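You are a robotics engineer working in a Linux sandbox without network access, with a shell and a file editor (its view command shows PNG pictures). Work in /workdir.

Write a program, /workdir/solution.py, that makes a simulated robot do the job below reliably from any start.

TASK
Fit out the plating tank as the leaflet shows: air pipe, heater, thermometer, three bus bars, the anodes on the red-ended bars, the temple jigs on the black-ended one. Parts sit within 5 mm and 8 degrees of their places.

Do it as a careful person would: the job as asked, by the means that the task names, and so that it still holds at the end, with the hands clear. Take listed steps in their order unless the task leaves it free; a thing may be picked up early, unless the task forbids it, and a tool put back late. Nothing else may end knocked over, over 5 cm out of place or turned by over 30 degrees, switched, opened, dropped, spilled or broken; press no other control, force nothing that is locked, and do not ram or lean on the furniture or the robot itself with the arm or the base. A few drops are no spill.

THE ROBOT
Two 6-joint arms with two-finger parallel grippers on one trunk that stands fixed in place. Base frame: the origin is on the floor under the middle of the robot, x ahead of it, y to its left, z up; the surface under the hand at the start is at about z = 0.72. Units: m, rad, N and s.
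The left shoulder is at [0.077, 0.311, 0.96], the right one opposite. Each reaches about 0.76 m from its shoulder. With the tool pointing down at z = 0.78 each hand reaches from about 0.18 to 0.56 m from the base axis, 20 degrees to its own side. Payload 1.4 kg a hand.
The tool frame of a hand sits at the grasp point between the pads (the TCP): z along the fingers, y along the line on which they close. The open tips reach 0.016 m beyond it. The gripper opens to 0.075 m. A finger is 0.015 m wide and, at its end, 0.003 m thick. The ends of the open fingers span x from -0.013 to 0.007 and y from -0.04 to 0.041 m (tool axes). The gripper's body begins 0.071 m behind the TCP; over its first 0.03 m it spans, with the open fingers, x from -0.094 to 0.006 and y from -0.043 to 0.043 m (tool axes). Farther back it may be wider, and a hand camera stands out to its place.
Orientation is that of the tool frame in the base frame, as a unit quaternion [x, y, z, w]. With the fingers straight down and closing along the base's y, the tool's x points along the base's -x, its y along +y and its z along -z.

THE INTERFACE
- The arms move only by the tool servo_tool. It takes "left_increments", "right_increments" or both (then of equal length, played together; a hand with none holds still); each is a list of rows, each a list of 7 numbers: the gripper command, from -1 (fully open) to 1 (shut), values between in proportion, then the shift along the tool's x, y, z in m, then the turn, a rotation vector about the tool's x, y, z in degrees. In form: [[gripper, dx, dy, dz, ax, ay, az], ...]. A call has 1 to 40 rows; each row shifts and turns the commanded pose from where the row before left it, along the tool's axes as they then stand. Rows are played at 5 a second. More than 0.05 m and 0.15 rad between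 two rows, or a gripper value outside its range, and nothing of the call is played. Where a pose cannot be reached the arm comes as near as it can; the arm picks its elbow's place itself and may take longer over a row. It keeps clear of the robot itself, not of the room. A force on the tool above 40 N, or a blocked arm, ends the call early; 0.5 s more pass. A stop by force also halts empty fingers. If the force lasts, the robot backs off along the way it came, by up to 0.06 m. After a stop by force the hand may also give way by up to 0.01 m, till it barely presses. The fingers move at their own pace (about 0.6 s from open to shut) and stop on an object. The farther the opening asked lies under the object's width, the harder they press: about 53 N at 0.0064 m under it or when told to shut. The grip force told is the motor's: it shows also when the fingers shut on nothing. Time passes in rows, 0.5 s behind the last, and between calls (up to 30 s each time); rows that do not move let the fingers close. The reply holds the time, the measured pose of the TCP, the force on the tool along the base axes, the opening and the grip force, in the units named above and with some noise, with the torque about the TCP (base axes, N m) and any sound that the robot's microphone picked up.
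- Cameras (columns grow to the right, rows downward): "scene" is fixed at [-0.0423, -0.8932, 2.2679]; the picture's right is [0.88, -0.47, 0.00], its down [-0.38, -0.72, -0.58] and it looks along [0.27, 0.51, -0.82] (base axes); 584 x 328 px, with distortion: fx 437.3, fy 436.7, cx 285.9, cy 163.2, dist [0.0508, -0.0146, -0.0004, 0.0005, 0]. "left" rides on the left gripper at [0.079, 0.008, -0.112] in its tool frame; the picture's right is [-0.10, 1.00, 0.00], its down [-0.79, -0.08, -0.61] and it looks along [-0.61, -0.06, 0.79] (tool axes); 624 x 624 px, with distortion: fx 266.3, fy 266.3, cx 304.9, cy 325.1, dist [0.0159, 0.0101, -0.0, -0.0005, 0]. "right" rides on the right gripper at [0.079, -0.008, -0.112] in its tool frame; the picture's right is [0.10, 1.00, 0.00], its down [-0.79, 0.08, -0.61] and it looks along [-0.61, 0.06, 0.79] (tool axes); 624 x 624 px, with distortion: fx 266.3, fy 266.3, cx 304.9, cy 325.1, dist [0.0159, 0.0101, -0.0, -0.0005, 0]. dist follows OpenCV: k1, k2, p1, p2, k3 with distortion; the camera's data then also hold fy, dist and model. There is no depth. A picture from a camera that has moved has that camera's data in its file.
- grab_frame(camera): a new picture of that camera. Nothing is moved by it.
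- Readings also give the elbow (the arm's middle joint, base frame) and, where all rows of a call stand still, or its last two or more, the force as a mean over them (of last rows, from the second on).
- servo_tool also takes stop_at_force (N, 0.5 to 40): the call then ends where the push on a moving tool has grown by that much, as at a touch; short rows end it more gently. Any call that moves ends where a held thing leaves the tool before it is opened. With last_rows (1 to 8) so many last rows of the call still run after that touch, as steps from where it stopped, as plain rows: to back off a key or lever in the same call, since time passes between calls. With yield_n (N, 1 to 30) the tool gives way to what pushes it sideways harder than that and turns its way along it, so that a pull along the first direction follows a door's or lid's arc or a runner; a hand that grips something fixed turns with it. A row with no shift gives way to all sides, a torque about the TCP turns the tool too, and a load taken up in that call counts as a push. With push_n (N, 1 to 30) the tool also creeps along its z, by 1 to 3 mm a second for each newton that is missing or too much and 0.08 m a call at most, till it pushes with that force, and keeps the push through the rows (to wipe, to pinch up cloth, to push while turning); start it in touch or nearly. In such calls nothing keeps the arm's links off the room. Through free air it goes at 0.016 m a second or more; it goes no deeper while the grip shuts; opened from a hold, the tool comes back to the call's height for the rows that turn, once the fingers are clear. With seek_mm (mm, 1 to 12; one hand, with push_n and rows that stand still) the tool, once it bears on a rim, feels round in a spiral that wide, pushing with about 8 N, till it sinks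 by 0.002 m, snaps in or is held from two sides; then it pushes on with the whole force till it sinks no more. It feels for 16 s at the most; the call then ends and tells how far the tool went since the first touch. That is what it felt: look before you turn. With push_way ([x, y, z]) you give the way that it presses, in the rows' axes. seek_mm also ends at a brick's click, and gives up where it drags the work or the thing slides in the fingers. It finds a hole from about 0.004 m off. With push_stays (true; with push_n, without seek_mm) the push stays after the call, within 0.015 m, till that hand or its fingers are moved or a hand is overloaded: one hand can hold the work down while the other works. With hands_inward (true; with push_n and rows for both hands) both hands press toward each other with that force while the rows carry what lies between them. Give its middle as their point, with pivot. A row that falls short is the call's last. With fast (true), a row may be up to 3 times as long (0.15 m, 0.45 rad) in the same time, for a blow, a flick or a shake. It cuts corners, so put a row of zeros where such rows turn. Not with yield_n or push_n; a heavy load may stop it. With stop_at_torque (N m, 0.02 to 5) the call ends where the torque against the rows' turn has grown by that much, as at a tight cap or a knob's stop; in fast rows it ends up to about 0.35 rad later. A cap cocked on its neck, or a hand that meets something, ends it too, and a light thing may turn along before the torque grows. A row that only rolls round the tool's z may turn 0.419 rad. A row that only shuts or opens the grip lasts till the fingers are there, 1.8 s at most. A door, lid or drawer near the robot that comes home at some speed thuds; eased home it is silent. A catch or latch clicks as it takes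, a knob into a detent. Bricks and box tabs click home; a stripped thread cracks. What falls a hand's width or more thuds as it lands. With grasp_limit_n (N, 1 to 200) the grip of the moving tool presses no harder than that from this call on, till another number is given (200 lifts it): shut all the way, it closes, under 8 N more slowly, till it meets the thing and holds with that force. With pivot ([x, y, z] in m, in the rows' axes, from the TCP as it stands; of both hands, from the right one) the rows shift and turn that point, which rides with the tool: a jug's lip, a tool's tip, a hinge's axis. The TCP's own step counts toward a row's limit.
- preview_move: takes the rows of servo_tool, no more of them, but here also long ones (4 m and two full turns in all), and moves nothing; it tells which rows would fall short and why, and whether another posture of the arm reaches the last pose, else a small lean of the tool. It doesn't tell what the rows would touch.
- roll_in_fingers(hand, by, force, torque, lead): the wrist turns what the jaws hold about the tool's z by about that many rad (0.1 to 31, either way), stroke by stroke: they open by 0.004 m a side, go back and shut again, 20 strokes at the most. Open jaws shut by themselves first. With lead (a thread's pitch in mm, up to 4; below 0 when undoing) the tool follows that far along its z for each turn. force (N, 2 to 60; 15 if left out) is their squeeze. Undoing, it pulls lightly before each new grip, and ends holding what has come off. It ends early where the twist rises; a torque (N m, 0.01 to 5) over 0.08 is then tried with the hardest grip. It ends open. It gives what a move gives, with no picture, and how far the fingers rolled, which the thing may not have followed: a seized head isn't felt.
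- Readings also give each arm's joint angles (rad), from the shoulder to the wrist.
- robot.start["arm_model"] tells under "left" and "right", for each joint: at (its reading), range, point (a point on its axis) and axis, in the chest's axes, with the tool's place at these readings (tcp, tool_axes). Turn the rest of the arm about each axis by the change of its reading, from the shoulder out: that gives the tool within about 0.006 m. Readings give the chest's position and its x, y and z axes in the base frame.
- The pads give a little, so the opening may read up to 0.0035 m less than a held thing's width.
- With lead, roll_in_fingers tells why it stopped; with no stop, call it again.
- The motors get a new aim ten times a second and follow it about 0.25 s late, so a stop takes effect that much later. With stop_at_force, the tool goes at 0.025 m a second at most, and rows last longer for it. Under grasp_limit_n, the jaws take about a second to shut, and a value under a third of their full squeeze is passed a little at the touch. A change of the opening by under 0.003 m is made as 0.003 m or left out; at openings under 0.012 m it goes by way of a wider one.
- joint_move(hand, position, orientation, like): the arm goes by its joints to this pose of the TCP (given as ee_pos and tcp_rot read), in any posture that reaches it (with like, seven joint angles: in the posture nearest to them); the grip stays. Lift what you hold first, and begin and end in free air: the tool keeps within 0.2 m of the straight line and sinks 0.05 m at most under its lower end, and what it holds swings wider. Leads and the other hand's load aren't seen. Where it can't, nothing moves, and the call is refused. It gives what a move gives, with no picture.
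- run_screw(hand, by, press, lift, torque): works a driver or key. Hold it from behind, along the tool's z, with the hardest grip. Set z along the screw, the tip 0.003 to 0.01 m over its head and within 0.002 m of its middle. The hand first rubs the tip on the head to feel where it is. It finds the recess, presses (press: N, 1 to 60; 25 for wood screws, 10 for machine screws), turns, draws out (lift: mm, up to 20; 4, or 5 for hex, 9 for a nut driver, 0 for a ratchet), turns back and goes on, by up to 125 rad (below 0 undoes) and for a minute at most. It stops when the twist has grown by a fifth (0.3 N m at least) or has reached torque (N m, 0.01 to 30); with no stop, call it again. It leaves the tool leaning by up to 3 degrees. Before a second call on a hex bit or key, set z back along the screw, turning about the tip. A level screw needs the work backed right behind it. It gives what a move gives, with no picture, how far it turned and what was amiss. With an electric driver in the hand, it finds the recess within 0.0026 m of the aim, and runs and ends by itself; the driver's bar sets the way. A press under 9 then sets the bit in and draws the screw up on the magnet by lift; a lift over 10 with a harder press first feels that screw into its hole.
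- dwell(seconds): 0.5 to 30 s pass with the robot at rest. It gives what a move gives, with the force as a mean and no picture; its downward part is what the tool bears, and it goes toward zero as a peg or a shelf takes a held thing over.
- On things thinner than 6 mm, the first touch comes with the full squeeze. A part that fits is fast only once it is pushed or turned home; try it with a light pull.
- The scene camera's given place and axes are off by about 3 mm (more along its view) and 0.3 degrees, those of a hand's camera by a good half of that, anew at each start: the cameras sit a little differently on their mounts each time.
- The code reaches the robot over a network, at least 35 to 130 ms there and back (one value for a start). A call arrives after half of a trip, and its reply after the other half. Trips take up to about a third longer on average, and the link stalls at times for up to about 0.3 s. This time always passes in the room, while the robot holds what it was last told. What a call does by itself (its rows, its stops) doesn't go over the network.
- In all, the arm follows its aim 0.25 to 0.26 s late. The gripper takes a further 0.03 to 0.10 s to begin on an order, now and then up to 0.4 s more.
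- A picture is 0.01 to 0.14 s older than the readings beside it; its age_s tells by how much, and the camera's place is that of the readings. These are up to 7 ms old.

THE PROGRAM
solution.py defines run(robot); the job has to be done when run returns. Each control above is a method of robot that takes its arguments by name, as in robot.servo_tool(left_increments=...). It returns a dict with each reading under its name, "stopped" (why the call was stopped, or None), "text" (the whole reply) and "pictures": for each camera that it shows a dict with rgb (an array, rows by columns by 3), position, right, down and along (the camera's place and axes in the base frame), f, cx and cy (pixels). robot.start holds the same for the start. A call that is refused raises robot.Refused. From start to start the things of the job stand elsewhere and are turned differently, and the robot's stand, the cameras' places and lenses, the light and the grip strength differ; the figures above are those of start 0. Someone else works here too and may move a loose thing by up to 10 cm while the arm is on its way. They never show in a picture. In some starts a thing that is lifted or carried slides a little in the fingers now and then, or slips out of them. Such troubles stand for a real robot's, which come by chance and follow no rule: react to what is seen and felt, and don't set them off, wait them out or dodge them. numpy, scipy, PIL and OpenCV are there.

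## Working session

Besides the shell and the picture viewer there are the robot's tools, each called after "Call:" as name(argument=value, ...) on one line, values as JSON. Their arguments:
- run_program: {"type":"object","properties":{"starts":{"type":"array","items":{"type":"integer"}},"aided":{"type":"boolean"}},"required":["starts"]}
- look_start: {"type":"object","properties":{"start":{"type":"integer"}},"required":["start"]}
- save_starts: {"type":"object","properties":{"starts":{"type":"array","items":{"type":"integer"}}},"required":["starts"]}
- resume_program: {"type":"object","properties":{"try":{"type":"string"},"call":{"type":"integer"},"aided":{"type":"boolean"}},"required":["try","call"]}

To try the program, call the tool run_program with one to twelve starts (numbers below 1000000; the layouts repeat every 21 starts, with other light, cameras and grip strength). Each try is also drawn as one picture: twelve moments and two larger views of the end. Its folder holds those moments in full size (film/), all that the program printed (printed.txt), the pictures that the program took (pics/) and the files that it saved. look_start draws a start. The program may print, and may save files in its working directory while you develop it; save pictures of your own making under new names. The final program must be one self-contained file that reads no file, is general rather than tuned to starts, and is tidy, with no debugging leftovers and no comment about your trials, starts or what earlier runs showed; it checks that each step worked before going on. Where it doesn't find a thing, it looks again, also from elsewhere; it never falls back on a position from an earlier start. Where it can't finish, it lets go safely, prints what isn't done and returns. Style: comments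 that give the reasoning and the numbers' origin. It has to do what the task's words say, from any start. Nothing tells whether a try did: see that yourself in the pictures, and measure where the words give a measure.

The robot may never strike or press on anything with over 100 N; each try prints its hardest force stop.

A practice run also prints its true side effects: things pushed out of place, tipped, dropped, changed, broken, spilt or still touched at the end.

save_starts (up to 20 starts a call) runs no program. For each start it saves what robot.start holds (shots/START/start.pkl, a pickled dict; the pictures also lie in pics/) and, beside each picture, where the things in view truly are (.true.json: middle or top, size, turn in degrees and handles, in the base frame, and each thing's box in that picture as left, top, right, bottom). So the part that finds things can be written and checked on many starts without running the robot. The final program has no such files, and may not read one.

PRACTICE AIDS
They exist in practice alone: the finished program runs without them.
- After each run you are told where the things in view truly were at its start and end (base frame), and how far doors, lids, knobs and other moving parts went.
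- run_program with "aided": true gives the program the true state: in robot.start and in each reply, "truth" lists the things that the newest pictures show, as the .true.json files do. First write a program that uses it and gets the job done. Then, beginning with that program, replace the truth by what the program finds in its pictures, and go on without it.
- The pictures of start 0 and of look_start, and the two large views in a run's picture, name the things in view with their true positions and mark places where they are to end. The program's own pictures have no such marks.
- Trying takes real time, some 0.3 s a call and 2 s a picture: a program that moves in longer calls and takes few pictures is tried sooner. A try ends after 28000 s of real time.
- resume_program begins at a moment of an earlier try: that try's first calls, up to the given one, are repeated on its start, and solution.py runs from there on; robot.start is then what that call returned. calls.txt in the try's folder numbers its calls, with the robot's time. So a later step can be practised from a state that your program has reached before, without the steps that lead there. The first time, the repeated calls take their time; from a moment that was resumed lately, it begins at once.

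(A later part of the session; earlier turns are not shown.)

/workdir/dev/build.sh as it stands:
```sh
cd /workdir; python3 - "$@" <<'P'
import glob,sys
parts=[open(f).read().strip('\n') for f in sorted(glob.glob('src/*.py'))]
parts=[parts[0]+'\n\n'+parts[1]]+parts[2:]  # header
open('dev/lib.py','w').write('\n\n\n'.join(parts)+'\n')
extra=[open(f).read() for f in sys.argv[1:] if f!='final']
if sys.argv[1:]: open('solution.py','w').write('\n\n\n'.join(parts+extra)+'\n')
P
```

```bash
cd /workdir && cat src/80_job.py; cat dev/b64.sh dev/t64.py
```

```text
# -------------------------------------------------------------------- the job

PARKED = {"left": hand_at((320, 420, 1030), 0, 15), "right": hand_at((320, -420, 1030), 0, 15)}
LOOKOUTS = {"left": [hand_at((370, 220, 1050), 0, 12), hand_at((430, 100, 1030), -25, 25),
                     hand_at((370, 330, 1050), -15, 12)],
            "right": [hand_at((370, -250, 1050), 0, 12), hand_at((430, -130, 1020), 25, 25),
                      hand_at((370, -380, 1050), 10, 12)]}
HOVER = 0.93  # a hand this high clears everything on the table by 30 mm

# A part, its seat, a name for the step, and free seats where it can wait for a new grip.
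Step = collections.namedtuple("Step", "part seat name spare_seats", defaults=[()])


class Job:
    def __init__(self, robot):
        self.belief = Belief()
        self.arms = self.left, self.right = [Arm(robot, self.belief, side) for side in ("left", "right")]
        self.scene = Scene(self.belief, self.arms)
        self.planner = Planner(self.scene)
        self.busy = self.left  # the arm that moved last
        self.view, self.supports = None, {}  # the last picture, and the share of each fixture's edges found in it
        self.needed = SEEN  # a fixture with a lower share is looked for afresh

    # -- looking

    def look(self, arm, without=None):
        """Take a picture and measure what it shows, but for a part that is to be measured by itself."""
        self.view = arm.picture()
        self.supports = self.scene.anchor(self.view, arm.camera, (arm.held, without))

    def lookouts(self):
        """Look from one lookout after the other, with each hand in turn and the busy one first."""
        for number, arm in itertools.product(range(3), sorted(self.arms, key=lambda arm: arm is not self.busy)):
            self.travel(arm, LOOKOUTS[arm.side][number])
            self.look(arm)
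            yield number, arm

    def survey(self):
        """Find everything. Two pictures with each hand also teach the belief that arm's errors."""
        scene = self.scene
        near = {self.left: [scene.tank, scene.anode_stand, scene.holder],
                self.right: [scene.tank, scene.rest, scene.jig_stand, scene.pipe]}
        for number, arm in self.lookouts():
            for thing in scene.fixtures + [scene.pipe]:
                if thing.lost and (number or thing in near[arm]):
                    scene.search_table(self.view, arm.camera, thing)
            if scene.rest.located and scene.bars[0].shape is BAR:
                scene.tell_bars_apart(self.view, arm.camera)
            if number and arm is self.right and all(t.located and t.shape is not BAR for t in scene.things):
                return
        raise Stuck("not to be made out: " + ", ".join(t.name for t in scene.things if t.lost or t.shape is BAR))

    def find_fixture(self, fixture):
        expected = fixture.pose
        for _, arm in self.lookouts():
            self.scene.search_table(self.view, arm.camera, fixture)
            if fixture.located:
                if distance(fixture.pose, expected) < 5 * MM:  # a false alarm: the view at work must be a poor one
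                    self.needed -= 0.1
                return
        raise Stuck("the %s is not to be seen" % fixture.name)

    def vantages(self, spot):
        """Hand poses from which a camera looks steeply down on the spot, from three sides with each hand."""
        for arm in sorted(self.arms, key=lambda arm: arm is not self.busy):
            shoulder, way = arm.linkage.base[:2], spot[:2] - arm.linkage.base[:2]
            point = shoulder + unit(way) * min(np.linalg.norm(way), 0.5)
            tool = hand_at((*point / MM, HOVER / MM + 10), np.degrees(np.arctan2(*way[::-1])), 20)
            for roll in (-75, 0, 75) if np.linalg.norm(way) < 0.7 else ():
                yield arm, tool @ turn("z", roll)

    def find_part(self, step):
        """Look from several sides for a part that has fallen or is not where it was."""
        hunt = Hunt(self.scene, step.part, [step.seat, *self.free_seats(step)])
        for arm, tool in self.vantages(hunt.spot):
            arm.grip = -1.0
            self.travel(arm, tool)
            self.look(arm)
            hunt.add(self.view, arm.camera)
        if not (hunt.views and hunt.search()):
            raise Stuck("the %s is not to be seen" % step.part.name)

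    def check_source(self, arm, part):
        """Look at a part that is about to be taken."""
        expected, fixture = part.pose, part.parent
        self.look(arm, part)
        if not self.scene.observe_resting(self.view, arm.camera, part):
            fixture_gone = self.supports.get(fixture, 1) < self.needed
            (fixture if fixture_gone else part).lost = True
            raise Trouble("the %s is not where it was" % part.name)
        if distance(part.pose, expected) > 12 * MM or angle_between(part.pose, expected) > 8:
            raise Trouble("the %s has been moved" % part.name)

    def check_hold(self, arm):
        """Look at the part in the hand, which may have slid or fallen out."""
        part, expected = arm.held, arm.held.value
        self.look(arm)
        if arm.opening < 2:
            raise Trouble("the %s has fallen out of the hand" % part.name)
        if not self.scene.observe_held(self.view, arm):
            raise Trouble("the %s cannot be made out in the hand" % part.name)
        if distance(part.value, expected) > 6 * MM or angle_between(part.value, expected) > 5:
            raise Trouble("the %s has slid in the fingers" % part.name)

    def check_seat(self, arm, seat):
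        """Look at the part in the hand and at where it is going."""
        expected = seat.pose
        self.check_hold(arm)
        if self.supports.get(seat.fixture, 1) < self.needed:
            seat.fixture.lost = True
            raise Trouble("the %s is not where it was" % seat.fixture.name)
        if distance(seat.pose, expected) > 12 * MM:
            raise Trouble("the %s has been moved" % seat.fixture.name)

    # -- moving

    def travel(self, arm, goal):
        """Through free air, with the other hand out of the way."""
        other = self.left if arm is self.right else self.right
        if goal is not PARKED[arm.side] and distance(other.hand.pose, PARKED[other.side]) > 40 * MM:
            self.travel(other, PARKED[other.side])
        self.busy = arm
        if not arm.in_step:
            arm.get_in_step()
        arm.go(self.planner.route(arm, goal))

    def withdraw(self, arm):
        """Straight up, until the hand and its load are above the rest or the arm's reach ends."""
        if arm.held and arm.opening < 2:  # shut fingers: the part has fallen out
            arm.held.hand_to(self.scene.table)
            arm.held.lost, arm.held = True, None
        here = arm.hand.pose
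        lowest = apply(arm.held.pose, arm.held.shape.corners)[:, 2].min() if arm.held else here[2, 3] - 0.06
        heights = [h for h in range(8, int((0.865 - lowest) / MM), 4) if arm.links.margin(raised(here, h)) > 3 * MM]
        if heights:
            arm.creep(here, raised(here, heights[-1]), arm.FINGERTIPS, 10)

    # -- one part

    def close_on(self, part, plan):
        arm = plan.arm

        def grasp(way=0):
            return backed_off(part.pose @ plan.skew @ plan.grip, way)

        arm.grip = 1 - plan.opening / 37.5
        self.travel(arm, grasp(max(45, (HOVER - grasp()[2, 3]) / MM)))
        self.check_source(arm, part)
        arm.go([grasp(38)])
        self.check_source(arm, part)
        try:
            free = arm.creep(grasp(38), grasp(), arm.FINGERTIPS, 5)
            self.check_source(arm, part)
            if free:
                arm.settle(grasp(), arm.FINGERTIPS, 1.5)
            elif distance(arm.hand.pose, grasp()) > 5 * MM:
                raise Trouble("something is in the fingers' way")
            arm.open_to(0)
            if not plan.width - 3.5 < arm.opening < plan.width + 1.5:
                arm.open_to(plan.opening)
                raise Trouble("the fingers did not close on the %s" % part.name)
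        except Trouble:
            arm.creep(arm.hand.pose, backed_off(arm.hand.pose, 30), arm.FINGERTIPS, 10)
            raise

    def pick(self, part, plan):
        arm, kind = plan.arm, part.kind
        self.close_on(part, plan)
        self.scene.take(arm, part, plan)
        self.check_hold(arm)
        poses, steps = self.planner.way_out(part, part)
        way = [M @ inv(part.value) for M in poses]
        tips = apply(part.value, kind.tips)
        if not all(arm.creep(*leg, tips, step) for *leg, step in zip(way, way[1:], steps)) and arm.opening > 2:
            arm.creep(arm.hand.pose, way[0], tips, 3)  # pulling on would take its fixture along
            self.release(arm, part.seat)
            raise Trouble("the %s does not come free" % part.name)
        arm.links.shake(size=2)
        part.loosen(slack(0.5, 0.2, 0.5, 0.5, 1, 0.5), inv(part.value))
        self.check_hold(arm)

    def lower(self, plan, passed):
        """Bring the part down into its seat, with a look at each stop. The stops are noted in passed."""
        arm, seat, part = plan.arm, plan.seat, plan.arm.held
        kind, last = part.kind, len(part.kind.way_in) - 1

        def tool(stop):
            # The way starts 12 mm early, for the trims to settle, and ends a little below the seat.
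            extra = {-1: 12, last: -1.5}.get(stop, 0)
            return raised(poses_in(seat, kind, plan.lean)[max(stop, 0)] @ inv(part.value), extra)

        self.travel(arm, tool(-1))
        part.loosen(slack(0.3, 0.1, 0.3, 0.3, 0.5, 0.3), inv(part.value))
        for stop in range(last + 1):
            self.check_seat(arm, seat)
            passed.append(arm.hand.pose)
            if not arm.creep(tool(stop - 1), tool(stop), apply(part.value, kind.tips), kind.way_in[stop][3]):
                break
        self.check_seat(arm, seat)
        seated = apply(poses_in(seat, kind, plan.lean)[last], kind.tips)
        if (apply(part.pose, kind.tips) - seated)[:, 2].max() > (5.5 if arm.holds_corners else 3.5) * MM:
            raise Trouble("the %s is held up on its way in" % part.name)

    def put(self, plan):
        arm, seat, part, passed = plan.arm, plan.seat, plan.arm.held, []
        try:
            self.lower(plan, passed)
        except Trouble:
            for tool in passed[:0:-1]:  # back out the way it came in
                if arm.opening > 2 and tool[2, 3] > arm.hand.pose[2, 3] + 2 * MM:
                    arm.creep(arm.hand.pose, tool, apply(part.value, part.kind.tips), 8)
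            raise
        self.release(arm, seat)

    def release(self, arm, seat):
        part = arm.held
        # A leaning part rights itself, and is then best left straight upward.
        away = backed_off if arm.holds_corners else raised
        arm.open_to(arm.opening + JAW_ROOM)
        self.scene.leave(arm, seat)
        arm.creep(arm.hand.pose, away(arm.hand.pose, 36), arm.FINGERTIPS, 12)
        self.look(arm, part)
        part.lost = not self.scene.observe_resting(self.view, arm.camera, part)

    def make_room(self, step):
        """A bar sticks out of the tank by 26 mm, and a stand may be closer than that: draw it away.

        The soft arm gives up to 25 mm before a loaded stand slides, so each pull is longer than the last."""
        scene, tank = self.scene, self.scene.tank.pose
        for stand, way in itertools.product((scene.anode_stand, scene.jig_stand), (18, 26, 34, 42)):
            if clearance([(step.part.shape, step.seat.pose)], [(stand.shape, stand.pose)]) < 3 * MM:
                pull = pose(p=way * MM * tank[:3, 0] * np.sign((inv(tank) @ stand.pose)[0, 3]))
                plan = self.planner.transfer(stand, Seat(scene.table, 0, 0, 0, pull @ stand.pose), stand)
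                if plan:
                    self.close_on(stand, plan)
                    arm = plan.arm
                    arm.play([arm.aim_at(raised(pull @ arm.hand.pose, 5))], 4)  # lifting eases the friction
                    arm.play([arm.aim_at(arm.hand.pose)], 4)
                    arm.open_to(plan.opening)
                    self.withdraw(arm)
                    stand.lost = True
                    self.find_fixture(stand)

    def free_seats(self, step):
        """The seats where this part could wait for a new grip."""
        part = step.part
        return [seat for seat in (*step.spare_seats, part.home) if not part.sits_in(seat)
                and clearance([(part.shape, raised(seat.pose, 2))], self.scene.shapes([part, seat.fixture])) > -2 * MM]

    def plan(self, step):
        """Straight to the seat, unless it is clearly easier by way of a free place, with a new grip there."""
        part, transfer = step.part, self.planner.transfer
        direct = transfer(part, step.seat, part)
        options = [(direct.cost, direct)] if direct else []
        for seat in self.free_seats(step):
            legs = transfer(part, seat, part), transfer(part, step.seat, seat)
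            if all(legs):
                options.append((max(leg.cost for leg in legs) + 2, legs[0]))
        if not options:
            part.lost = part.parent.lost = True  # they may have been measured wrongly
            raise Trouble("no hand reaches with the %s" % part.name)
        return min(options, key=lambda option: option[0])[1]

    def replan(self, step, goal):
        """For a part that is in the hand already: on to its goal if that is still in reach."""
        part, goals = step.part, [goal, *self.free_seats(step)]
        # A part that has slid toward the fingertips goes back for a new grip, if that is the shorter way.
        if distance(inv(part.value), inv(self.busy.first_hold)) > 6 * MM:
            if distance(part.pose, part.seat.pose) < distance(part.pose, goal.pose):
                goals.insert(0, part.seat)
        for seat in goals:
            plan = self.planner.transfer(part, seat)
            if plan:
                return plan
        raise Stuck("the %s cannot be set down as it is held" % part.name)

    def install(self, step):
        """Bring a part to its seat, taking up again from wherever something went wrong."""
        part, plan, self.needed = step.part, None, SEEN
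        for attempt in range(12):
            try:
                for fixture in self.scene.fixtures:
                    if fixture.lost:
                        self.find_fixture(fixture)
                if part.lost:
                    self.find_part(step)
                if part.sits_in(step.seat):
                    return
                if self.busy.held:
                    plan = self.replan(step, plan.seat)
                else:
                    if attempt < 3:  # after that, the room that there is must do
                        self.make_room(step)
                    plan = self.plan(step)
                    self.pick(part, plan)
                self.put(plan)
            except Trouble as trouble:
                print("Trying again: %s." % trouble)
            self.withdraw(self.busy)
        raise Stuck("the %s would not go into its place" % part.name)

    # -- the whole

    def steps(self):
        """The leaflet's steps in order. Places are in the tank's frame, from the leaflet's plan view."""
        scene, tank = self.scene, self.scene.tank
        far, near, black = sorted(scene.bars, key=lambda bar: bar.shape is BLACK_BAR)
        # The far anodes go first, so that no hand has to reach over a hung one. Only the left
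        # hand may reach the anodes' stand and only the right one their places: they can
        # change hands at the near left place, which is filled last.
        places = [(far, 50, "far right"), (far, -50, "far left"), (near, 50, "near right"), (near, -50, "near left")]
        return [Step(scene.pipe, Seat(tank, 0, 0, 7.8), "air pipe"),
                Step(scene.heater, Seat(tank, -111, 26, 118), "heater"),
                Step(scene.thermometer, Seat(tank, 111, 26, 118), "thermometer"),
                Step(far, Seat(tank, 0, 48, 117.7), "far red bar"),
                Step(black, Seat(tank, 0, 0, 117.7), "black bar"),
                Step(near, Seat(tank, 0, -48, 117.7), "near red bar"),
                *[Step(anode, BarSeat(tank, bar, u), name + " anode", (BarSeat(tank, near, -50),))
                  for anode, (bar, u, name) in zip(scene.anodes, places)],
                Step(scene.jigs[0], BarSeat(tank, black, 60), "right jig"),
                Step(scene.jigs[1], BarSeat(tank, black, -60), "left jig")]

    def audit(self, steps):
        """Look these steps over from both sides, and mend them: a later one may have knocked a part out of place."""
        seen = set()
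        for arm in self.arms:
            self.travel(arm, LOOKOUTS[arm.side][1])
            self.look(arm)
            seen |= {step for step in steps if self.scene.observe_resting(self.view, arm.camera, step.part)}
        for step in steps:
            step.part.lost = step not in seen
            self.install(step)

    def fit_out(self):
        self.survey()
        pipe, *steps = self.steps()
        rods, bars, hooks = steps[:2], steps[2:5], steps[5:]
        for step in [pipe] + rods + bars:
            self.install(step)
        self.audit(bars)  # while nothing hangs on them yet
        for step in hooks:
            self.install(step)
        self.audit(rods + hooks)

    def let_go(self, arm):
        """Put the part back where it came from; failing that, lower it until it rests on something."""
        plan = self.planner.transfer(arm.held, arm.held.seat)
        with contextlib.suppress(Trouble):
            if plan:
                self.put(plan)
        if arm.held:
            part, here = arm.held, arm.hand.pose
            height = apply(part.pose, part.shape.corners)[:, 2].min() - TABLE
            arm.creep(here, raised(here, -height / MM), arm.FINGERTIPS, 5)
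            arm.open_to(arm.opening + JAW_ROOM)
            part.hand_to(self.scene.table)
            arm.held = None
        self.withdraw(arm)

    def finish(self):
        """Empty and park the hands, and say what is left to do."""
        if self.busy.held:
            self.let_go(self.busy)
        with contextlib.suppress(Trouble):
            self.travel(self.busy, PARKED[self.busy.side])
        left_over = [step.name for step in self.steps() if not step.part.sits_in(step.seat)]
        print("Not done: %s." % ", ".join(left_over) if left_over else "The tank is fitted out.")


def run(robot):
    job = Job(robot)
    try:
        job.fit_out()
    except Exception as reason:  # whatever it is, the hands must let go safely
        print("Giving up: %s." % reason)
    job.finish()
bash /workdir/dev/build.sh; cd /workdir; export OMP_NUM_THREADS=1
python3 dev/t64.py $1 0/2 $2 > /tmp/a.txt 2>&1 & python3 dev/t64.py $1 1/2 $2 > /tmp/b.txt 2>&1; wait; sort /tmp/a.txt /tmp/b.txt
# benchmark on cached hunts: python3 dev/t64.py PATTERN [k/n] [plan]
import sys,glob,time,gc;sys.path.insert(0,'/workdir/dev')
from snap import *
import t45
class C(Run):
        d=pickle.load(open(path,'rb'));s.d=d;s.start=d['start'];s.job=Job(s);s.snaps={r['n']:r for _,r in d['rec']};s.pics={r['n']:p for p,r in d['rec']}
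    def picture(s,n):p=s.pics[n];return dict(p,rgb=cv2.imdecode(p['rgb'],1))
    def hunt(s):
        h=None
        for n in s.snaps:
            j,arm=s.at(n);part=j.belief.frames[s.d['idx']]
            if j.scene.pipe.home is None:j.scene.pipe.home=Seat(j.scene.table,0,0,0,on_table(.1,-.4,-90))
            step=[x for x in j.steps() if x.part is part][0]
            if h is None:h=Hunt(j.scene,part,[step.seat,*j.free_seats(step)])
            h.add(j.view,arm.camera)
        return j,step,h
def describe(j,p,step):
    try:
        pl=j.plan(step);g=pl.grip
        return 'PLAN %s%s th%d L%d S%d c%.0f %s'%('astray ' if p.astray else '',pl.arm.side[0],round(np.degrees(np.arcsin(min(1,abs(g[2,1]))))),pl.lean,angle_between(pl.skew,np.eye(4))+.5,pl.cost,'' if pl.seat is step.seat else 'via')
    except Trouble:return 'NO PLAN'+('' if j.planner.escape(p)[1] else ' (caught)')
if __name__=='__main__':
    files=sorted(f for pat in sys.argv[1].split(',') for f in glob.glob('/workdir/hunts/*%s*'%pat))
    if len(sys.argv)>2 and '/' in sys.argv[2]:k,n=map(int,sys.argv[2].split('/'));files=files[k::n]
    for f in files:
        c=C(f);j,step,h=c.hunt();p=step.part;t0=time.time()
        M=h.likeliest(.1);hits=h.hits(M);W=h.fixture.pose@M;cen=apply(W,p.shape.centre-[0,0,.003*(p.name in('heater','thermometer'))])
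        T=c.d['T'];t=min(T,key=lambda t:np.linalg.norm(cen-t['centre'])) if T else None
        tilt=np.degrees(np.arccos(M[2,2].clip(-1,1)));txt='%s %s v%d sup %.2f/%d %.0fs tilt %.0f'%(f[15:-4].replace('_start','_'),p.name[:7],len(h.views),hits.mean(),len(hits),time.time()-t0,tilt)
        if t:
            e=(t['centre']-cen)/MM;bad=np.linalg.norm(e)>5 or min(abs(tilt-t['tilt']),abs(180-tilt-t['tilt']))>12
            txt+=' true %d err %s %s'%(t['tilt'],f1(e,0),'BAD' if bad else 'ok')
        h.likeliest=lambda r:M
        if 'plan' in sys.argv and h.search() and not p.sits_in(step.seat):txt+=' '+describe(j,p,step)
        print(txt,flush=True)
        if 'pic' in sys.argv:t45.picture(h,M)
        del h.likeliest;del c,j,step,h,p;gc.collect()
```

```bash
cd /workdir && cat src/60_scene.py; (time bash dev/b64.sh 032_ plan) 2>&1 | tail -50
```

```text
# ------------------------------------------------------------ what stands where

ANYWHERE = slack(150, 150, 0.3, 0.1, 0.1, 30)
ASTRAY = slack(6, 6, 6, 8, 5, 5)  # a part that has missed its seat
FEWEST_SAMPLES = 20
# A thing that is where the fit puts it shows about 0.75 of its edges. Chance gives 0.25,
# and a fit that has slid along the thing's own long edges up to 0.6.
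SEEN, SURE = 0.45, 0.62


class Thing(Frame):
    def __init__(self, table, name, shape):
        super().__init__(table.belief, table, np.eye(4), ANYWHERE)
        self.name, self.shape, self.lost = name, shape, True

    @property
    def located(self):
        return not self.lost and self.parent.located


class Part(Thing):
    """A thing that the hands move. Its home is where it is kept beforehand, its seat where it last rested."""

    def __init__(self, table, name, shape, home=None):
        super().__init__(table, name, shape)
        self.kind, self.home, self.seat = KINDS[name], home, None
        if home:
            self.rest_in(home)

    def rest_in(self, seat):
        self.assume(seat.fixture, seat.local @ turn("x", self.kind.hang), self.kind.play)
        self.seat, self.lost = seat, False

    @property
    def astray(self):
        """Whether it lies anyhow, rather than more or less in the seat where it last rested."""
        return distance(self.pose, self.seat.pose) > 8 * MM or angle_between(self.pose, self.seat.pose) > 15

    def sits_in(self, seat):
        """The task allows 5 mm and 8 degrees; some of that is kept back for errors of measurement.

        Each end is judged by itself: a bar that is perched on one wall is 6 mm high there."""
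        resting, ends = seat.pose @ turn("x", self.kind.hang), self.kind.tips * [1, 1, 0]
        along, across, up = np.abs(apply(inv(resting) @ self.pose, ends) - ends).max(0) / MM
        return (self.located and self.parent is seat.fixture and along < 4.5 and np.hypot(across, up) < 3.5
                and angle_between(self.pose, resting) < 7)


class Seat:
    """A place for a part on a fixture, in mm from the fixture's origin or from another one."""

    def __init__(self, fixture, u, v, z, origin=np.eye(4)):
        self.fixture, self.u, self.v, self.z, self.origin = fixture, u, v, z, origin

    @property
    def local(self):
        return self.origin @ shift(self.u, self.v, self.z)

    @property
    def pose(self):
        return self.fixture.pose @ self.local


class BarSeat(Seat):
    """A hook's place on a bus bar in the tank. The bar has some play in its notches."""

    def __init__(self, tank, bar, u):
        super().__init__(tank, u, 0, 125.7)
        self.bar = bar

    @property
    def local(self):
        u, v, _ = apply(self.bar.value, (self.u * MM, 0, 7.7 * MM)) / MM
        return shift((u + self.u) / 2, v, self.z)


class Scene:
    """The things on the table, and the means to find and measure them in pictures."""

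    def __init__(self, belief, arms):
        self.belief, self.arms = belief, arms
        self.table = table = Frame(belief, None, np.eye(4), np.zeros(6))
        self.tank = Thing(table, "tank", TANK)
        self.anode_stand = Part(table, "anode stand", ANODE_STAND)
        self.jig_stand = Part(table, "jig stand", JIG_STAND)
        self.holder = Thing(table, "heater holder", HOLDER)
        self.rest = Thing(table, "bar rest", BAR_REST)
        self.pipe = Part(table, "air pipe", PIPE)
        self.heater = Part(table, "heater", HEATER, Seat(self.holder, -25, 0, 103.7))
        self.thermometer = Part(table, "thermometer", THERMOMETER, Seat(self.holder, 25, 0, 103.7))
        self.bars = [Part(table, "bus bar", BAR, Seat(self.rest, 0, v, 20)) for v in (30, 0, -30)]
        self.anodes = [Part(table, "anode", ANODE, Seat(self.anode_stand, u, v, 117.7))
                       for v in (-35, 35) for u in (37, -37)]
        self.jigs = [Part(table, "jig", JIG, Seat(self.jig_stand, 0, v, 117.7)) for v in (-35, 35)]
        self.fixtures = [self.tank, self.anode_stand, self.jig_stand, self.holder, self.rest]
        self.things = [frame for frame in belief.frames if isinstance(frame, Thing)]

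    def load_of(self, fixture):
        return [t for t in self.things if t.parent is fixture and not t.lost]

    def shapes(self, without=()):
        return [(t.shape, t.pose) for t in self.things if t.located and t not in without]

    def jostle(self, fixture):
        """Nothing is screwed down: a touch may shift a fixture a little, and its load within its play."""
        if fixture is not self.table:
            fixture.loosen(slack(0.6, 0.6, 0, 0, 0, 0.3))
            for part in self.load_of(fixture):
                part.loosen(0.25 * part.kind.play)

    def take(self, arm, part, plan):
        """The closing pads square a part up and centre it. That also tells where the camera sits on the hand."""
        fixture, arm.held = part.parent, part
        part.hand_to(arm.hand, plan.skew)
        part.loosen(slack(0.5, 3, 0.5, 8 if arm.holds_corners else 1.5, 1, 1.5), inv(part.value))
        across, point = part.value[1, :3], plan.grip[:3, 3]
        J = np.r_[across, np.cross(point, across)][None] @ part.relative_to(arm.hand)
        self.belief.update(J, self.belief.spread(J), -apply(part.value, point)[1:2], (0.3 * MM) ** 2)
        arm.first_hold = part.value
        self.jostle(fixture)

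    def leave(self, arm, seat):
        self.jostle(seat.fixture)
        arm.held.rest_in(seat)
        arm.held = None
        arm.links.shake(size=2)

    # -- measuring

    def edges(self, view, camera, things):
        """For each of these things, the edge samples that the camera should see."""
        view.pose = camera.pose
        shapes, arms = {t: (t.shape, t.pose) for t in self.things if t.located}, [arm.shapes() for arm in self.arms]
        return {t: view.visible([(t.shape, t.pose)], sum(arms, [shapes[o] for o in shapes if o is not t]))
                for t in things}

    def hits(self, view, camera, things):
        return view.hits(np.vstack([np.zeros((0, 7)), *self.edges(view, camera, things).values()]))

    def support(self, view, camera, thing):
        """The share of its own and its load's edges that the picture shows; 1 if too few are in sight to tell."""
        hits = self.hits(view, camera, [thing] + self.load_of(thing))
        return hits.mean() if len(hits) > 3 * FEWEST_SAMPLES else 1.0

    def agreement(self, view, camera):
        """How many more edge samples of the whole scene the picture shows than chance would.

        Taken over everything, a thing gains nothing by borrowing the edges of what it hides."""
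        return (self.hits(view, camera, [t for t in self.things if t.located]) - 0.35).sum()

    def spread(self, camera, things):
        """How the things' poses against the camera hang on the belief's errors, and their covariance.

        The added slack stands for the errors of the models themselves."""
        J = np.vstack([t.relative_to(camera) for t in things])
        return J, self.belief.spread(J) + np.diag(np.tile(slack(0.15, 0.15, 0.15, 0.07, 0.07, 0.07), len(things)) ** 2)

    def in_sight(self, view, camera, things):
        """Those of the things that show, the best seen first; their samples; their poses."""
        groups = self.edges(view, camera, things)
        things = sorted((t for t in things if len(groups[t]) >= FEWEST_SAMPLES), key=lambda t: -len(groups[t]))
        return things, [groups[t] for t in things], np.array([t.pose for t in things])

    def observe(self, view, camera, things, within=np.inf):
        """Fit the things to a picture, all at once, and correct the belief by those that fit."""
        things, groups, frames = self.in_sight(view, camera, things)
        if not things:
            return
        # First guesses move them all as one, since it is the camera that is least sure.
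        before, (J, spread) = self.belief.save(), self.spread(camera, things)
        fits = [view.fit(groups, frames, spread, spread[:, :6] @ np.linalg.solve(spread[:6, :6], guess), scale)
                for guess, scale in view.fine_guesses(np.vstack(groups), frames[0], spread[:6, :6], within)]
        x, _, groups = max(fits, key=lambda fit: view.hits(np.vstack(fit[2])).mean()
                           - 0.003 * fit[0] @ np.linalg.solve(spread, fit[0]))
        # From there other edges may be in sight, so the fit that counts starts afresh.
        # It is repeated without any thing that then proves doubtful.
        trusted = [t for t, samples in zip(things, groups) if view.hits(samples).mean() > SEEN - 0.1]
        while trusted:
            rows = np.repeat([t in trusted for t in things], 6)
            self.belief.update(J[rows], spread[rows][:, rows], x[rows], spread[rows][:, rows])
            shown, groups, frames = self.in_sight(view, camera, trusted)
            if shown:
                J_there, spread_there = self.spread(camera, shown)
                more, narrowed, groups = view.fit(groups, frames, spread_there, np.zeros(len(J_there)), 1)
                shown = [t for t, samples in zip(shown, groups) if view.hits(samples).mean() > SEEN]
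            if len(shown) == len(trusted):
                self.belief.update(J_there, spread_there, more, narrowed)
                return
            self.belief.restore(before)
            trusted = shown

    def observe_loose(self, view, camera, part, likely, unlikely):
        """Measure a part that has most likely kept its place. False if it should show and does not.

        likely and unlikely are (change to the belief, share of the part's edges that it has to
        win): a freer fit always wins some from grain and model errors. The unlikely change
        is tried only if the part's fit is poor without it."""
        def outcome(change, share):
            self.belief.restore(before)
            change()
            self.observe(view, camera, [part])
            merit = self.agreement(view, camera) - share * (count + 100)
            return merit, self.hits(view, camera, [part]), self.belief.save()

        before, count = self.belief.save(), len(self.hits(view, camera, [part]))
        if count < 2 * FEWEST_SAMPLES:  # it is behind something
            return True
        best = max((outcome(*option) for option in [(lambda: None, 0), *likely]), key=lambda result: result[0])
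        if best[1].sum() < SURE * len(best[1]):
            best = max(best, outcome(*unlikely), key=lambda result: result[0])
        self.belief.restore(best[2])
        return best[1].sum() > (SEEN - 0.1) * len(best[1])

    def observe_resting(self, view, camera, part):
        """Distant pictures may have led the fit astray, so it is also tried afresh from the seat."""
        return self.observe_loose(view, camera, part, [(lambda: part.rest_in(part.seat), 0.02)],
                                  (lambda: part.loosen(ASTRAY), 0.1))

    def observe_held(self, view, arm):
        """A part that slips sinks between the pads; one that touches something swings about them."""
        part, tool = arm.held, inv(arm.held.value)
        likely = [(lambda: part.loosen(slack(0.5, 0.5, 9, 1, 1, 0.3), pose(p=tool[:3, 3])), 0.07),
                  (lambda: part.loosen(slack(0.7, 0.1, 0.7, 0.3, 4, 0.3), tool), 0.06)]
        if arm.holds_corners:
            likely.append((lambda: part.loosen(slack(0.5, 0.5, 0.5, 10, 1, 1)), 0.02))
        return self.observe_loose(view, arm.camera, part, likely,
                                  (lambda: part.loosen(slack(7, 0.2, 7, 1, 8, 1), tool), 0.13))

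    def tell_bars_apart(self, view, camera):
        """The bar with the least red end caps is the black one."""
        caps = np.array([(s * x, 0, 9.4) for s in (-1, 1) for x in range(140, 157, 4)]) * MM
        blinds = self.shapes(self.bars) + [s for arm in self.arms for s in arm.shapes()]
        view.pose = camera.pose
        colours = [view.colours(apply(bar.pose, caps), blinds) for bar in self.bars]
        if min(map(len, colours)) >= 4:
            redness = [np.median(c[:, 0] / c.sum(1)) for c in colours]
            if sorted(redness)[1] > min(redness) + 0.1:
                for bar, value in zip(self.bars, redness):
                    bar.shape = BLACK_BAR if value == min(redness) else RED_BAR

    def anchor(self, view, camera, without):
        """Measure all that is in sight, and follow what was moved. Returns the supports of the things on the table."""
        self.observe(view, camera, [t for t in self.things if t.located and t not in without])
        for thing in self.load_of(self.table):
            self.follow(view, camera, thing)
        return {thing: self.support(view, camera, thing) for thing in self.load_of(self.table)}

    # -- finding

    def follow(self, view, camera, thing):
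        """Take a clearly better fit nearby or up to 10 cm away, if there is one.

        A thing that is far off or half hidden can win up to 50 samples by chance, so it takes more."""
        around = [thing.pose @ shift(x, y) for x in (-80, 0, 80) for y in (-80, 0, 80)]
        for seeds, cell in (([thing.pose], table_slack(12, 4)), (around, table_slack(24, 12))):
            if self.support(view, camera, thing) < SURE + 0.06:
                self.search(view, camera, thing, seeds, cell, 60)

    def search(self, view, camera, thing, seeds, cell, gain):
        """Look for a thing standing on the table, in cells of this spread round the seed poses.

        A pose is taken if half of the thing's edges show there and the scene's agreement grows by gain."""
        before, was_lost, group = self.belief.save(), thing.lost, [thing] + self.load_of(thing)
        best = self.agreement(view, camera) + gain, before
        view.pose = camera.pose
        others = self.shapes(group)
        blinds = others + [s for arm in self.arms for s in arm.shapes()]
        layout = [(t.shape, inv(thing.pose) @ t.pose) for t in group]
        candidates = []
        for seed in seeds:
            if not view.inside(view.project(apply(seed, thing.shape.corners))).any():
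                continue
            samples = view.visible([(shape, seed @ M) for shape, M in layout], blinds)
            if len(samples) > 3 * FEWEST_SAMPLES:
                guesses = view.guesses(samples, seed, np.diag(cell ** 2), 2 if len(seeds) > 1 else 5, 1500)
                candidates += [(score * len(samples) ** 0.25, seed @ screw(x)) for score, x, _ in guesses]
        tried = []
        for _, M in sorted(candidates, key=lambda candidate: -candidate[0]):
            if len(tried) == 6 or any(distance(M, other) < 8 * MM and angle_between(M, other) < 6 for other in tried):
                continue
            if clearance([(thing.shape, M)], others) < -8 * MM:
                continue
            tried.append(M)
            thing.assume(self.table, on_table(*M[:2, 3], yaw_of(M)), ANYWHERE)
            thing.lost = False
            self.observe(view, camera, group, within=5)
            # A few edges that peep out from behind something else prove little.
            hits = self.hits(view, camera, group)
            alone = len(view.visible([(t.shape, t.pose) for t in group]))
            if hits.sum() > 0.5 * max(len(hits), 0.6 * alone, 4 * FEWEST_SAMPLES):
                best = max(best, (self.agreement(view, camera), self.belief.save()), key=lambda result: result[0])
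            self.belief.restore(before)
        self.belief.restore(best[1])
        thing.lost = was_lost and best[1] is before
        if best[1] is not before and isinstance(thing, Part):
            thing.seat = thing.home = Seat(self.table, 0, 0, 0, thing.value)

    def search_table(self, view, camera, thing):
        """Anywhere within reach, turned up to 50 degrees either way from facing the robot."""
        seeds = [on_table(x, y, yaw) for x in (0.36, 0.48, 0.6) for y in np.arange(-0.54, 0.45, 0.12)
                 for yaw in (-123, -90, -57)]
        view.pose = camera.pose
        seeds = [M for M in seeds if view.inside(view.project(apply(M, [thing.shape.centre])))[0]]
        self.search(view, camera, thing, seeds, table_slack(36, 10), 0)
        if thing.located:
            self.search(view, camera, thing, [thing.pose], table_slack(12, 4), 10)
032_42_0321 bus bar v6 sup 0.74/1818 12s tilt 103 true 63 err [1 0 0] BAD PLAN astray r th70 L-4 S0 c11 
032_42_0659 bus bar v6 sup 0.79/2026 12s tilt 0 true 0 err [1 1 0] ok PLAN r th0 L8 S0 c3 
032_42_0760 bus bar v6 sup 0.80/2013 12s tilt 0 true 0 err [0 -0 0] ok PLAN r th0 L8 S0 c3 
032_42_0901 bus bar v6 sup 0.76/2001 12s tilt 59 true 50 err [1 0 0] ok PLAN astray r th0 L0 S45 c16 
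032_42_1009 bus bar v6 sup 0.83/1975 11s tilt 1 true 0 err [1 1 0] ok PLAN r th0 L0 S0 c1 
032_45_0415 bus bar v6 sup 0.75/1875 12s tilt 83 true 90 err [-0 0 0] ok PLAN astray r th80 L-10 S180 c15 
032_45_0794 bus bar v6 sup 0.85/2001 11s tilt 1 true 0 err [0 -0 -0] ok PLAN r th0 L6 S0 c3 
032_45_0882 bus bar v6 sup 0.80/2035 11s tilt 0 true 0 err [0 0 -0] ok PLAN astray r th0 L8 S0 c3 
032_45_1037 bus bar v6 sup 0.87/1991 11s tilt 0 true 0 err [0 -0 0] ok PLAN r th0 L0 S0 c1 
032_45_1102 bus bar v6 sup 0.85/1992 11s tilt 0 true 0 err [1 0 1] ok PLAN r th0 L0 S0 c1 
032_52_0321 bus bar v6 sup 0.74/1862 11s tilt 109 true 61 err [1 1 0] ok PLAN astray r th70 L-10 S0 c9 
032_52_0400 bus bar v6 sup 0.73/1820 11s tilt 101 true 66 err [2 1 -0] BAD PLAN astray r th70 L-8 S0 c9 
032_52_0688 bus bar v6 sup 0.81/2026 11s tilt 1 true 0 err [1 -0 -1] ok PLAN r th0 L10 S0 c3 
032_52_0753 bus bar v6 sup 0.80/1904 11s tilt 66 true 59 err [2 0 0] ok PLAN astray r th70 L-14 S0 c13 
032_52_0943 bus bar v6 sup 0.83/2026 11s tilt 1 true 0 err [1 0 -1] ok PLAN r th0 L0 S0 c1 
032_52_1010 bus bar v6 sup 0.82/2057 10s tilt 2 true 2 err [1 0 -1] ok PLAN r th0 L0 S0 c1 
032_57_0318 bus bar v6 sup 0.75/1816 12s tilt 74 true 66 err [2 1 1] ok PLAN astray r th70 L-4 S0 c10 
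032_57_0551 bus bar v6 sup 0.74/1554 11s tilt 52 true 129 err [1 1 0] ok PLAN astray r th70 L-10 S0 c13 
032_57_0766 bus bar v6 sup 0.80/1964 10s tilt 63 true 57 err [2 1 1] ok PLAN astray l th70 L-14 S0 c12 
032_57_0875 bus bar v6 sup 0.81/2015 11s tilt 0 true 0 err [2 2 -1] ok PLAN r th0 L8 S0 c3 
032_57_1016 bus bar v6 sup 0.81/2145 10s tilt 71 true 64 err [1 1 1] ok NO PLAN
032_60_0319 bus bar v6 sup 0.86/1987 11s tilt 1 true 0 err [1 1 -1] ok PLAN r th0 L24 S0 c6 
032_60_0418 bus bar v6 sup 0.66/2209 12s tilt 37 true 40 err [1 1 -1] ok PLAN astray l th0 L0 S45 c12 via
032_60_0604 bus bar v6 sup 0.85/2023 11s tilt 1 true 2 err [2 -0 -1] ok PLAN r th0 L12 S0 c3 
032_60_0669 bus bar v6 sup 0.85/1980 10s tilt 1 true 0 err [1 1 -0] ok PLAN r th0 L12 S0 c3 
032_60_0811 bus bar v6 sup 0.90/2208 11s tilt 36 true 37 err [1 1 -0] ok PLAN astray r th0 L0 S0 c3 
032_60_1044 bus bar v6 sup 0.87/1969 10s tilt 1 true 178 err [-0 -1 -0] ok PLAN astray r th0 L0 S0 c2 
032_97_0357 bus bar v6 sup 0.84/2004 11s tilt 1 true 0 err [0 1 0] ok PLAN r th0 L14 S0 c4 
032_97_0424 bus bar v6 sup 0.86/1981 10s tilt 1 true 0 err [1 1 -0] ok PLAN r th0 L16 S0 c5 
032_97_0573 bus bar v6 sup 0.81/2032 10s tilt 0 true 0 err [1 1 -1] ok PLAN r th0 L6 S0 c2 
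032_97_0640 bus bar v6 sup 0.80/2026 11s tilt 1 true 0 err [1 1 -0] ok PLAN r th0 L6 S0 c2 
032_97_0882 bus bar v6 sup 0.81/1914 11s tilt 86 true 90 err [-0 0 0] ok NO PLAN

real	3m52.421s
user	7m31.467s
sys	0m2.921s
```

```bash
cd /workdir && bash dev/build.sh dev/rec.py dev/x_trace.py dev/x_drop2.py dev/x_bars.py dev/x_run.py && awk 'length>120' src/*.py | head; cat dev/x_drop2.py dev/x_bars.py dev/x_hooks.py dev/x_early.py
```

```text
import sys
class _D:at=None;count=collections.Counter();rng=None;mode=None;arm=None;info=None;known=[]
def _take(sc,r,arm,part,plan):
    _D.at=None
    if part.name in _D.mode and _D.count[part]<_D.mode[part.name]:
        lo,hi={'air pipe':(5,50),'heater':(16,50),'thermometer':(16,50),'bus bar':(5,42),'anode':(8,56),'jig':(8,60)}[part.name]
        _D.at=_D.clock+_D.rng.uniform(lo,hi);_D.arm=arm
_wrap(Scene,'take',_take)
def _leave(sc,*a):_D.at=None
_wrap(Scene,'leave',before=_leave)
_get=Recorder.__getattr__
def _getattr(s,name):
    f=_get(s,name)
    def call(**k):
        arm=_D.arm;cutoff=False
        if name=='servo_tool' and _D.at and arm.held and arm.grip==1 and arm.side+'_increments' in k:
            rows=[list(r) for r in k[arm.side+'_increments']];i=max(0,int((_D.at-_D.clock)/0.2))
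            if i<len(rows)+3 and (len(rows)<36 or i<30):
                i=min(i,len(rows)-1);p=arm.held
                cutoff=i<len(rows)-1;n0=len(rows);rows=rows[:i+1]+[[1.,0,0,0,0,0,0] for _ in range(4)]
                for r in rows[i:i+2]:r[0]=1-(p.kind.width+7)/37.5
                k=dict(k);k[arm.side+'_increments']=rows;_D.at=None;_D.count[p]+=1
                ref=_S.seat if _S.seat and (n0<7 or i>n0/2) else p.seat
                _D.info=(p,'%s n%d row %d/%d %s%s'%(p.name,s.n,i,n0,'to' if ref is _S.seat else 'from',_f((inv(ref.pose)@p.pose)[:3,3]/MM,0)),ref.pose)
                _log('%d DROP %s'%(s.n,_D.info[1]))
        r=f(**k);_D.clock=r.get('clock',getattr(_D,'clock',0))
        if cutoff:r['stopped']='the held thing left the tool'
        return r
    return call
Recorder.__getattr__=_getattr
_find=Job.find_part
def _seen(s,r,*a):_D.seen=getattr(_D,'seen',[])+list(s.left.robot.last.get('truth',[]))
_wrap(Job,'look',_seen)
def _fp(s,step):
    _D.seen=[];_log('%d HUNT %d'%(_n(),s.belief.frames.index(step.part)))
    try:_find(s,step)
    finally:
        if _D.info and _D.info[0] is step.part:
            p,txt,ref=_D.info;_D.info=None
            T=_D.seen+s.left.robot.grab_frame(camera='scene').get('truth',[])
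            known=[apply(t.pose,t.shape.centre) for t in s.scene.things if t.located and t.name==p.name and t is not p]+_D.known
            T=[t for t in T if p.name in t['name'] and 'stand' not in t['name'] and 'holder' not in t['name'] and all(np.linalg.norm(k-t['centre'])>.008 for k in known)]
            c=apply(ref,p.shape.centre);t=min(T,key=lambda t:np.linalg.norm(c-t['centre'])) if T else None
            if t and p.lost:_D.known=_D.known+[np.array(t['centre'])]
            _log('%d FELL'%_n(),txt,'->',t and _f(ref[:3,:3].T@(t['centre']-c)/MM,0)+' yaw %d tilt %d z %.3f'%(t['yaw']-yaw_of(ref),t['tilt'],t['centre'][2]),
                 'LOST' if p.lost else 'found err '+(_f((t['centre']-apply(p.pose,p.shape.centre))/MM,0) if t else '?')+' tilt %.0f'%np.degrees(np.arccos(p.pose[2,2].clip(-1,1))))
Job.find_part=_fp
_install=Job.install
def _inst(s,step):
    if getattr(step.part,'gone',False):return
    try:_install(s,step)
    except Stuck as e:
        _log('%d GONE %s: %s'%(_n(),step.name,e));step.part.gone=True
        if s.busy.held:s.let_go(s.busy)
        step.part.lost=step.part.lost or not 'over' in str(e)
        if step.part.name=='bus bar' and 'anode' in _D.mode:raise
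Job.install=_inst
def _fit(s):
    st=s.left.robot.start;seed=int(abs(st['right_ee_pos'][0])*1e5)+int(st['pictures']['left']['f']*100)
    _D.rng=np.random.default_rng(seed);_D.mode=_MODE
    s.survey();steps=s.steps()
    for step in steps[:_LAST]:s.install(step)
Job.fit_out=_fit
_MODE={'bus bar':2};_LAST=6
def _take2(sc,r,arm,part,plan):
    if _D.at:_D.at=None;_D.armed=True
_wrap(Scene,'take',_take2)
def _lower(s,plan,passed):
    if getattr(_D,'armed',False):_D.armed=False;_D.at=_D.clock+_D.rng.uniform(0.01,0.6)
_wrap(Job,'lower',before=_lower)
_MODE={'anode':2,'jig':2};_LAST=12
_MODE={'air pipe':2,'heater':2,'thermometer':2,'bus bar':2};_LAST=6
```

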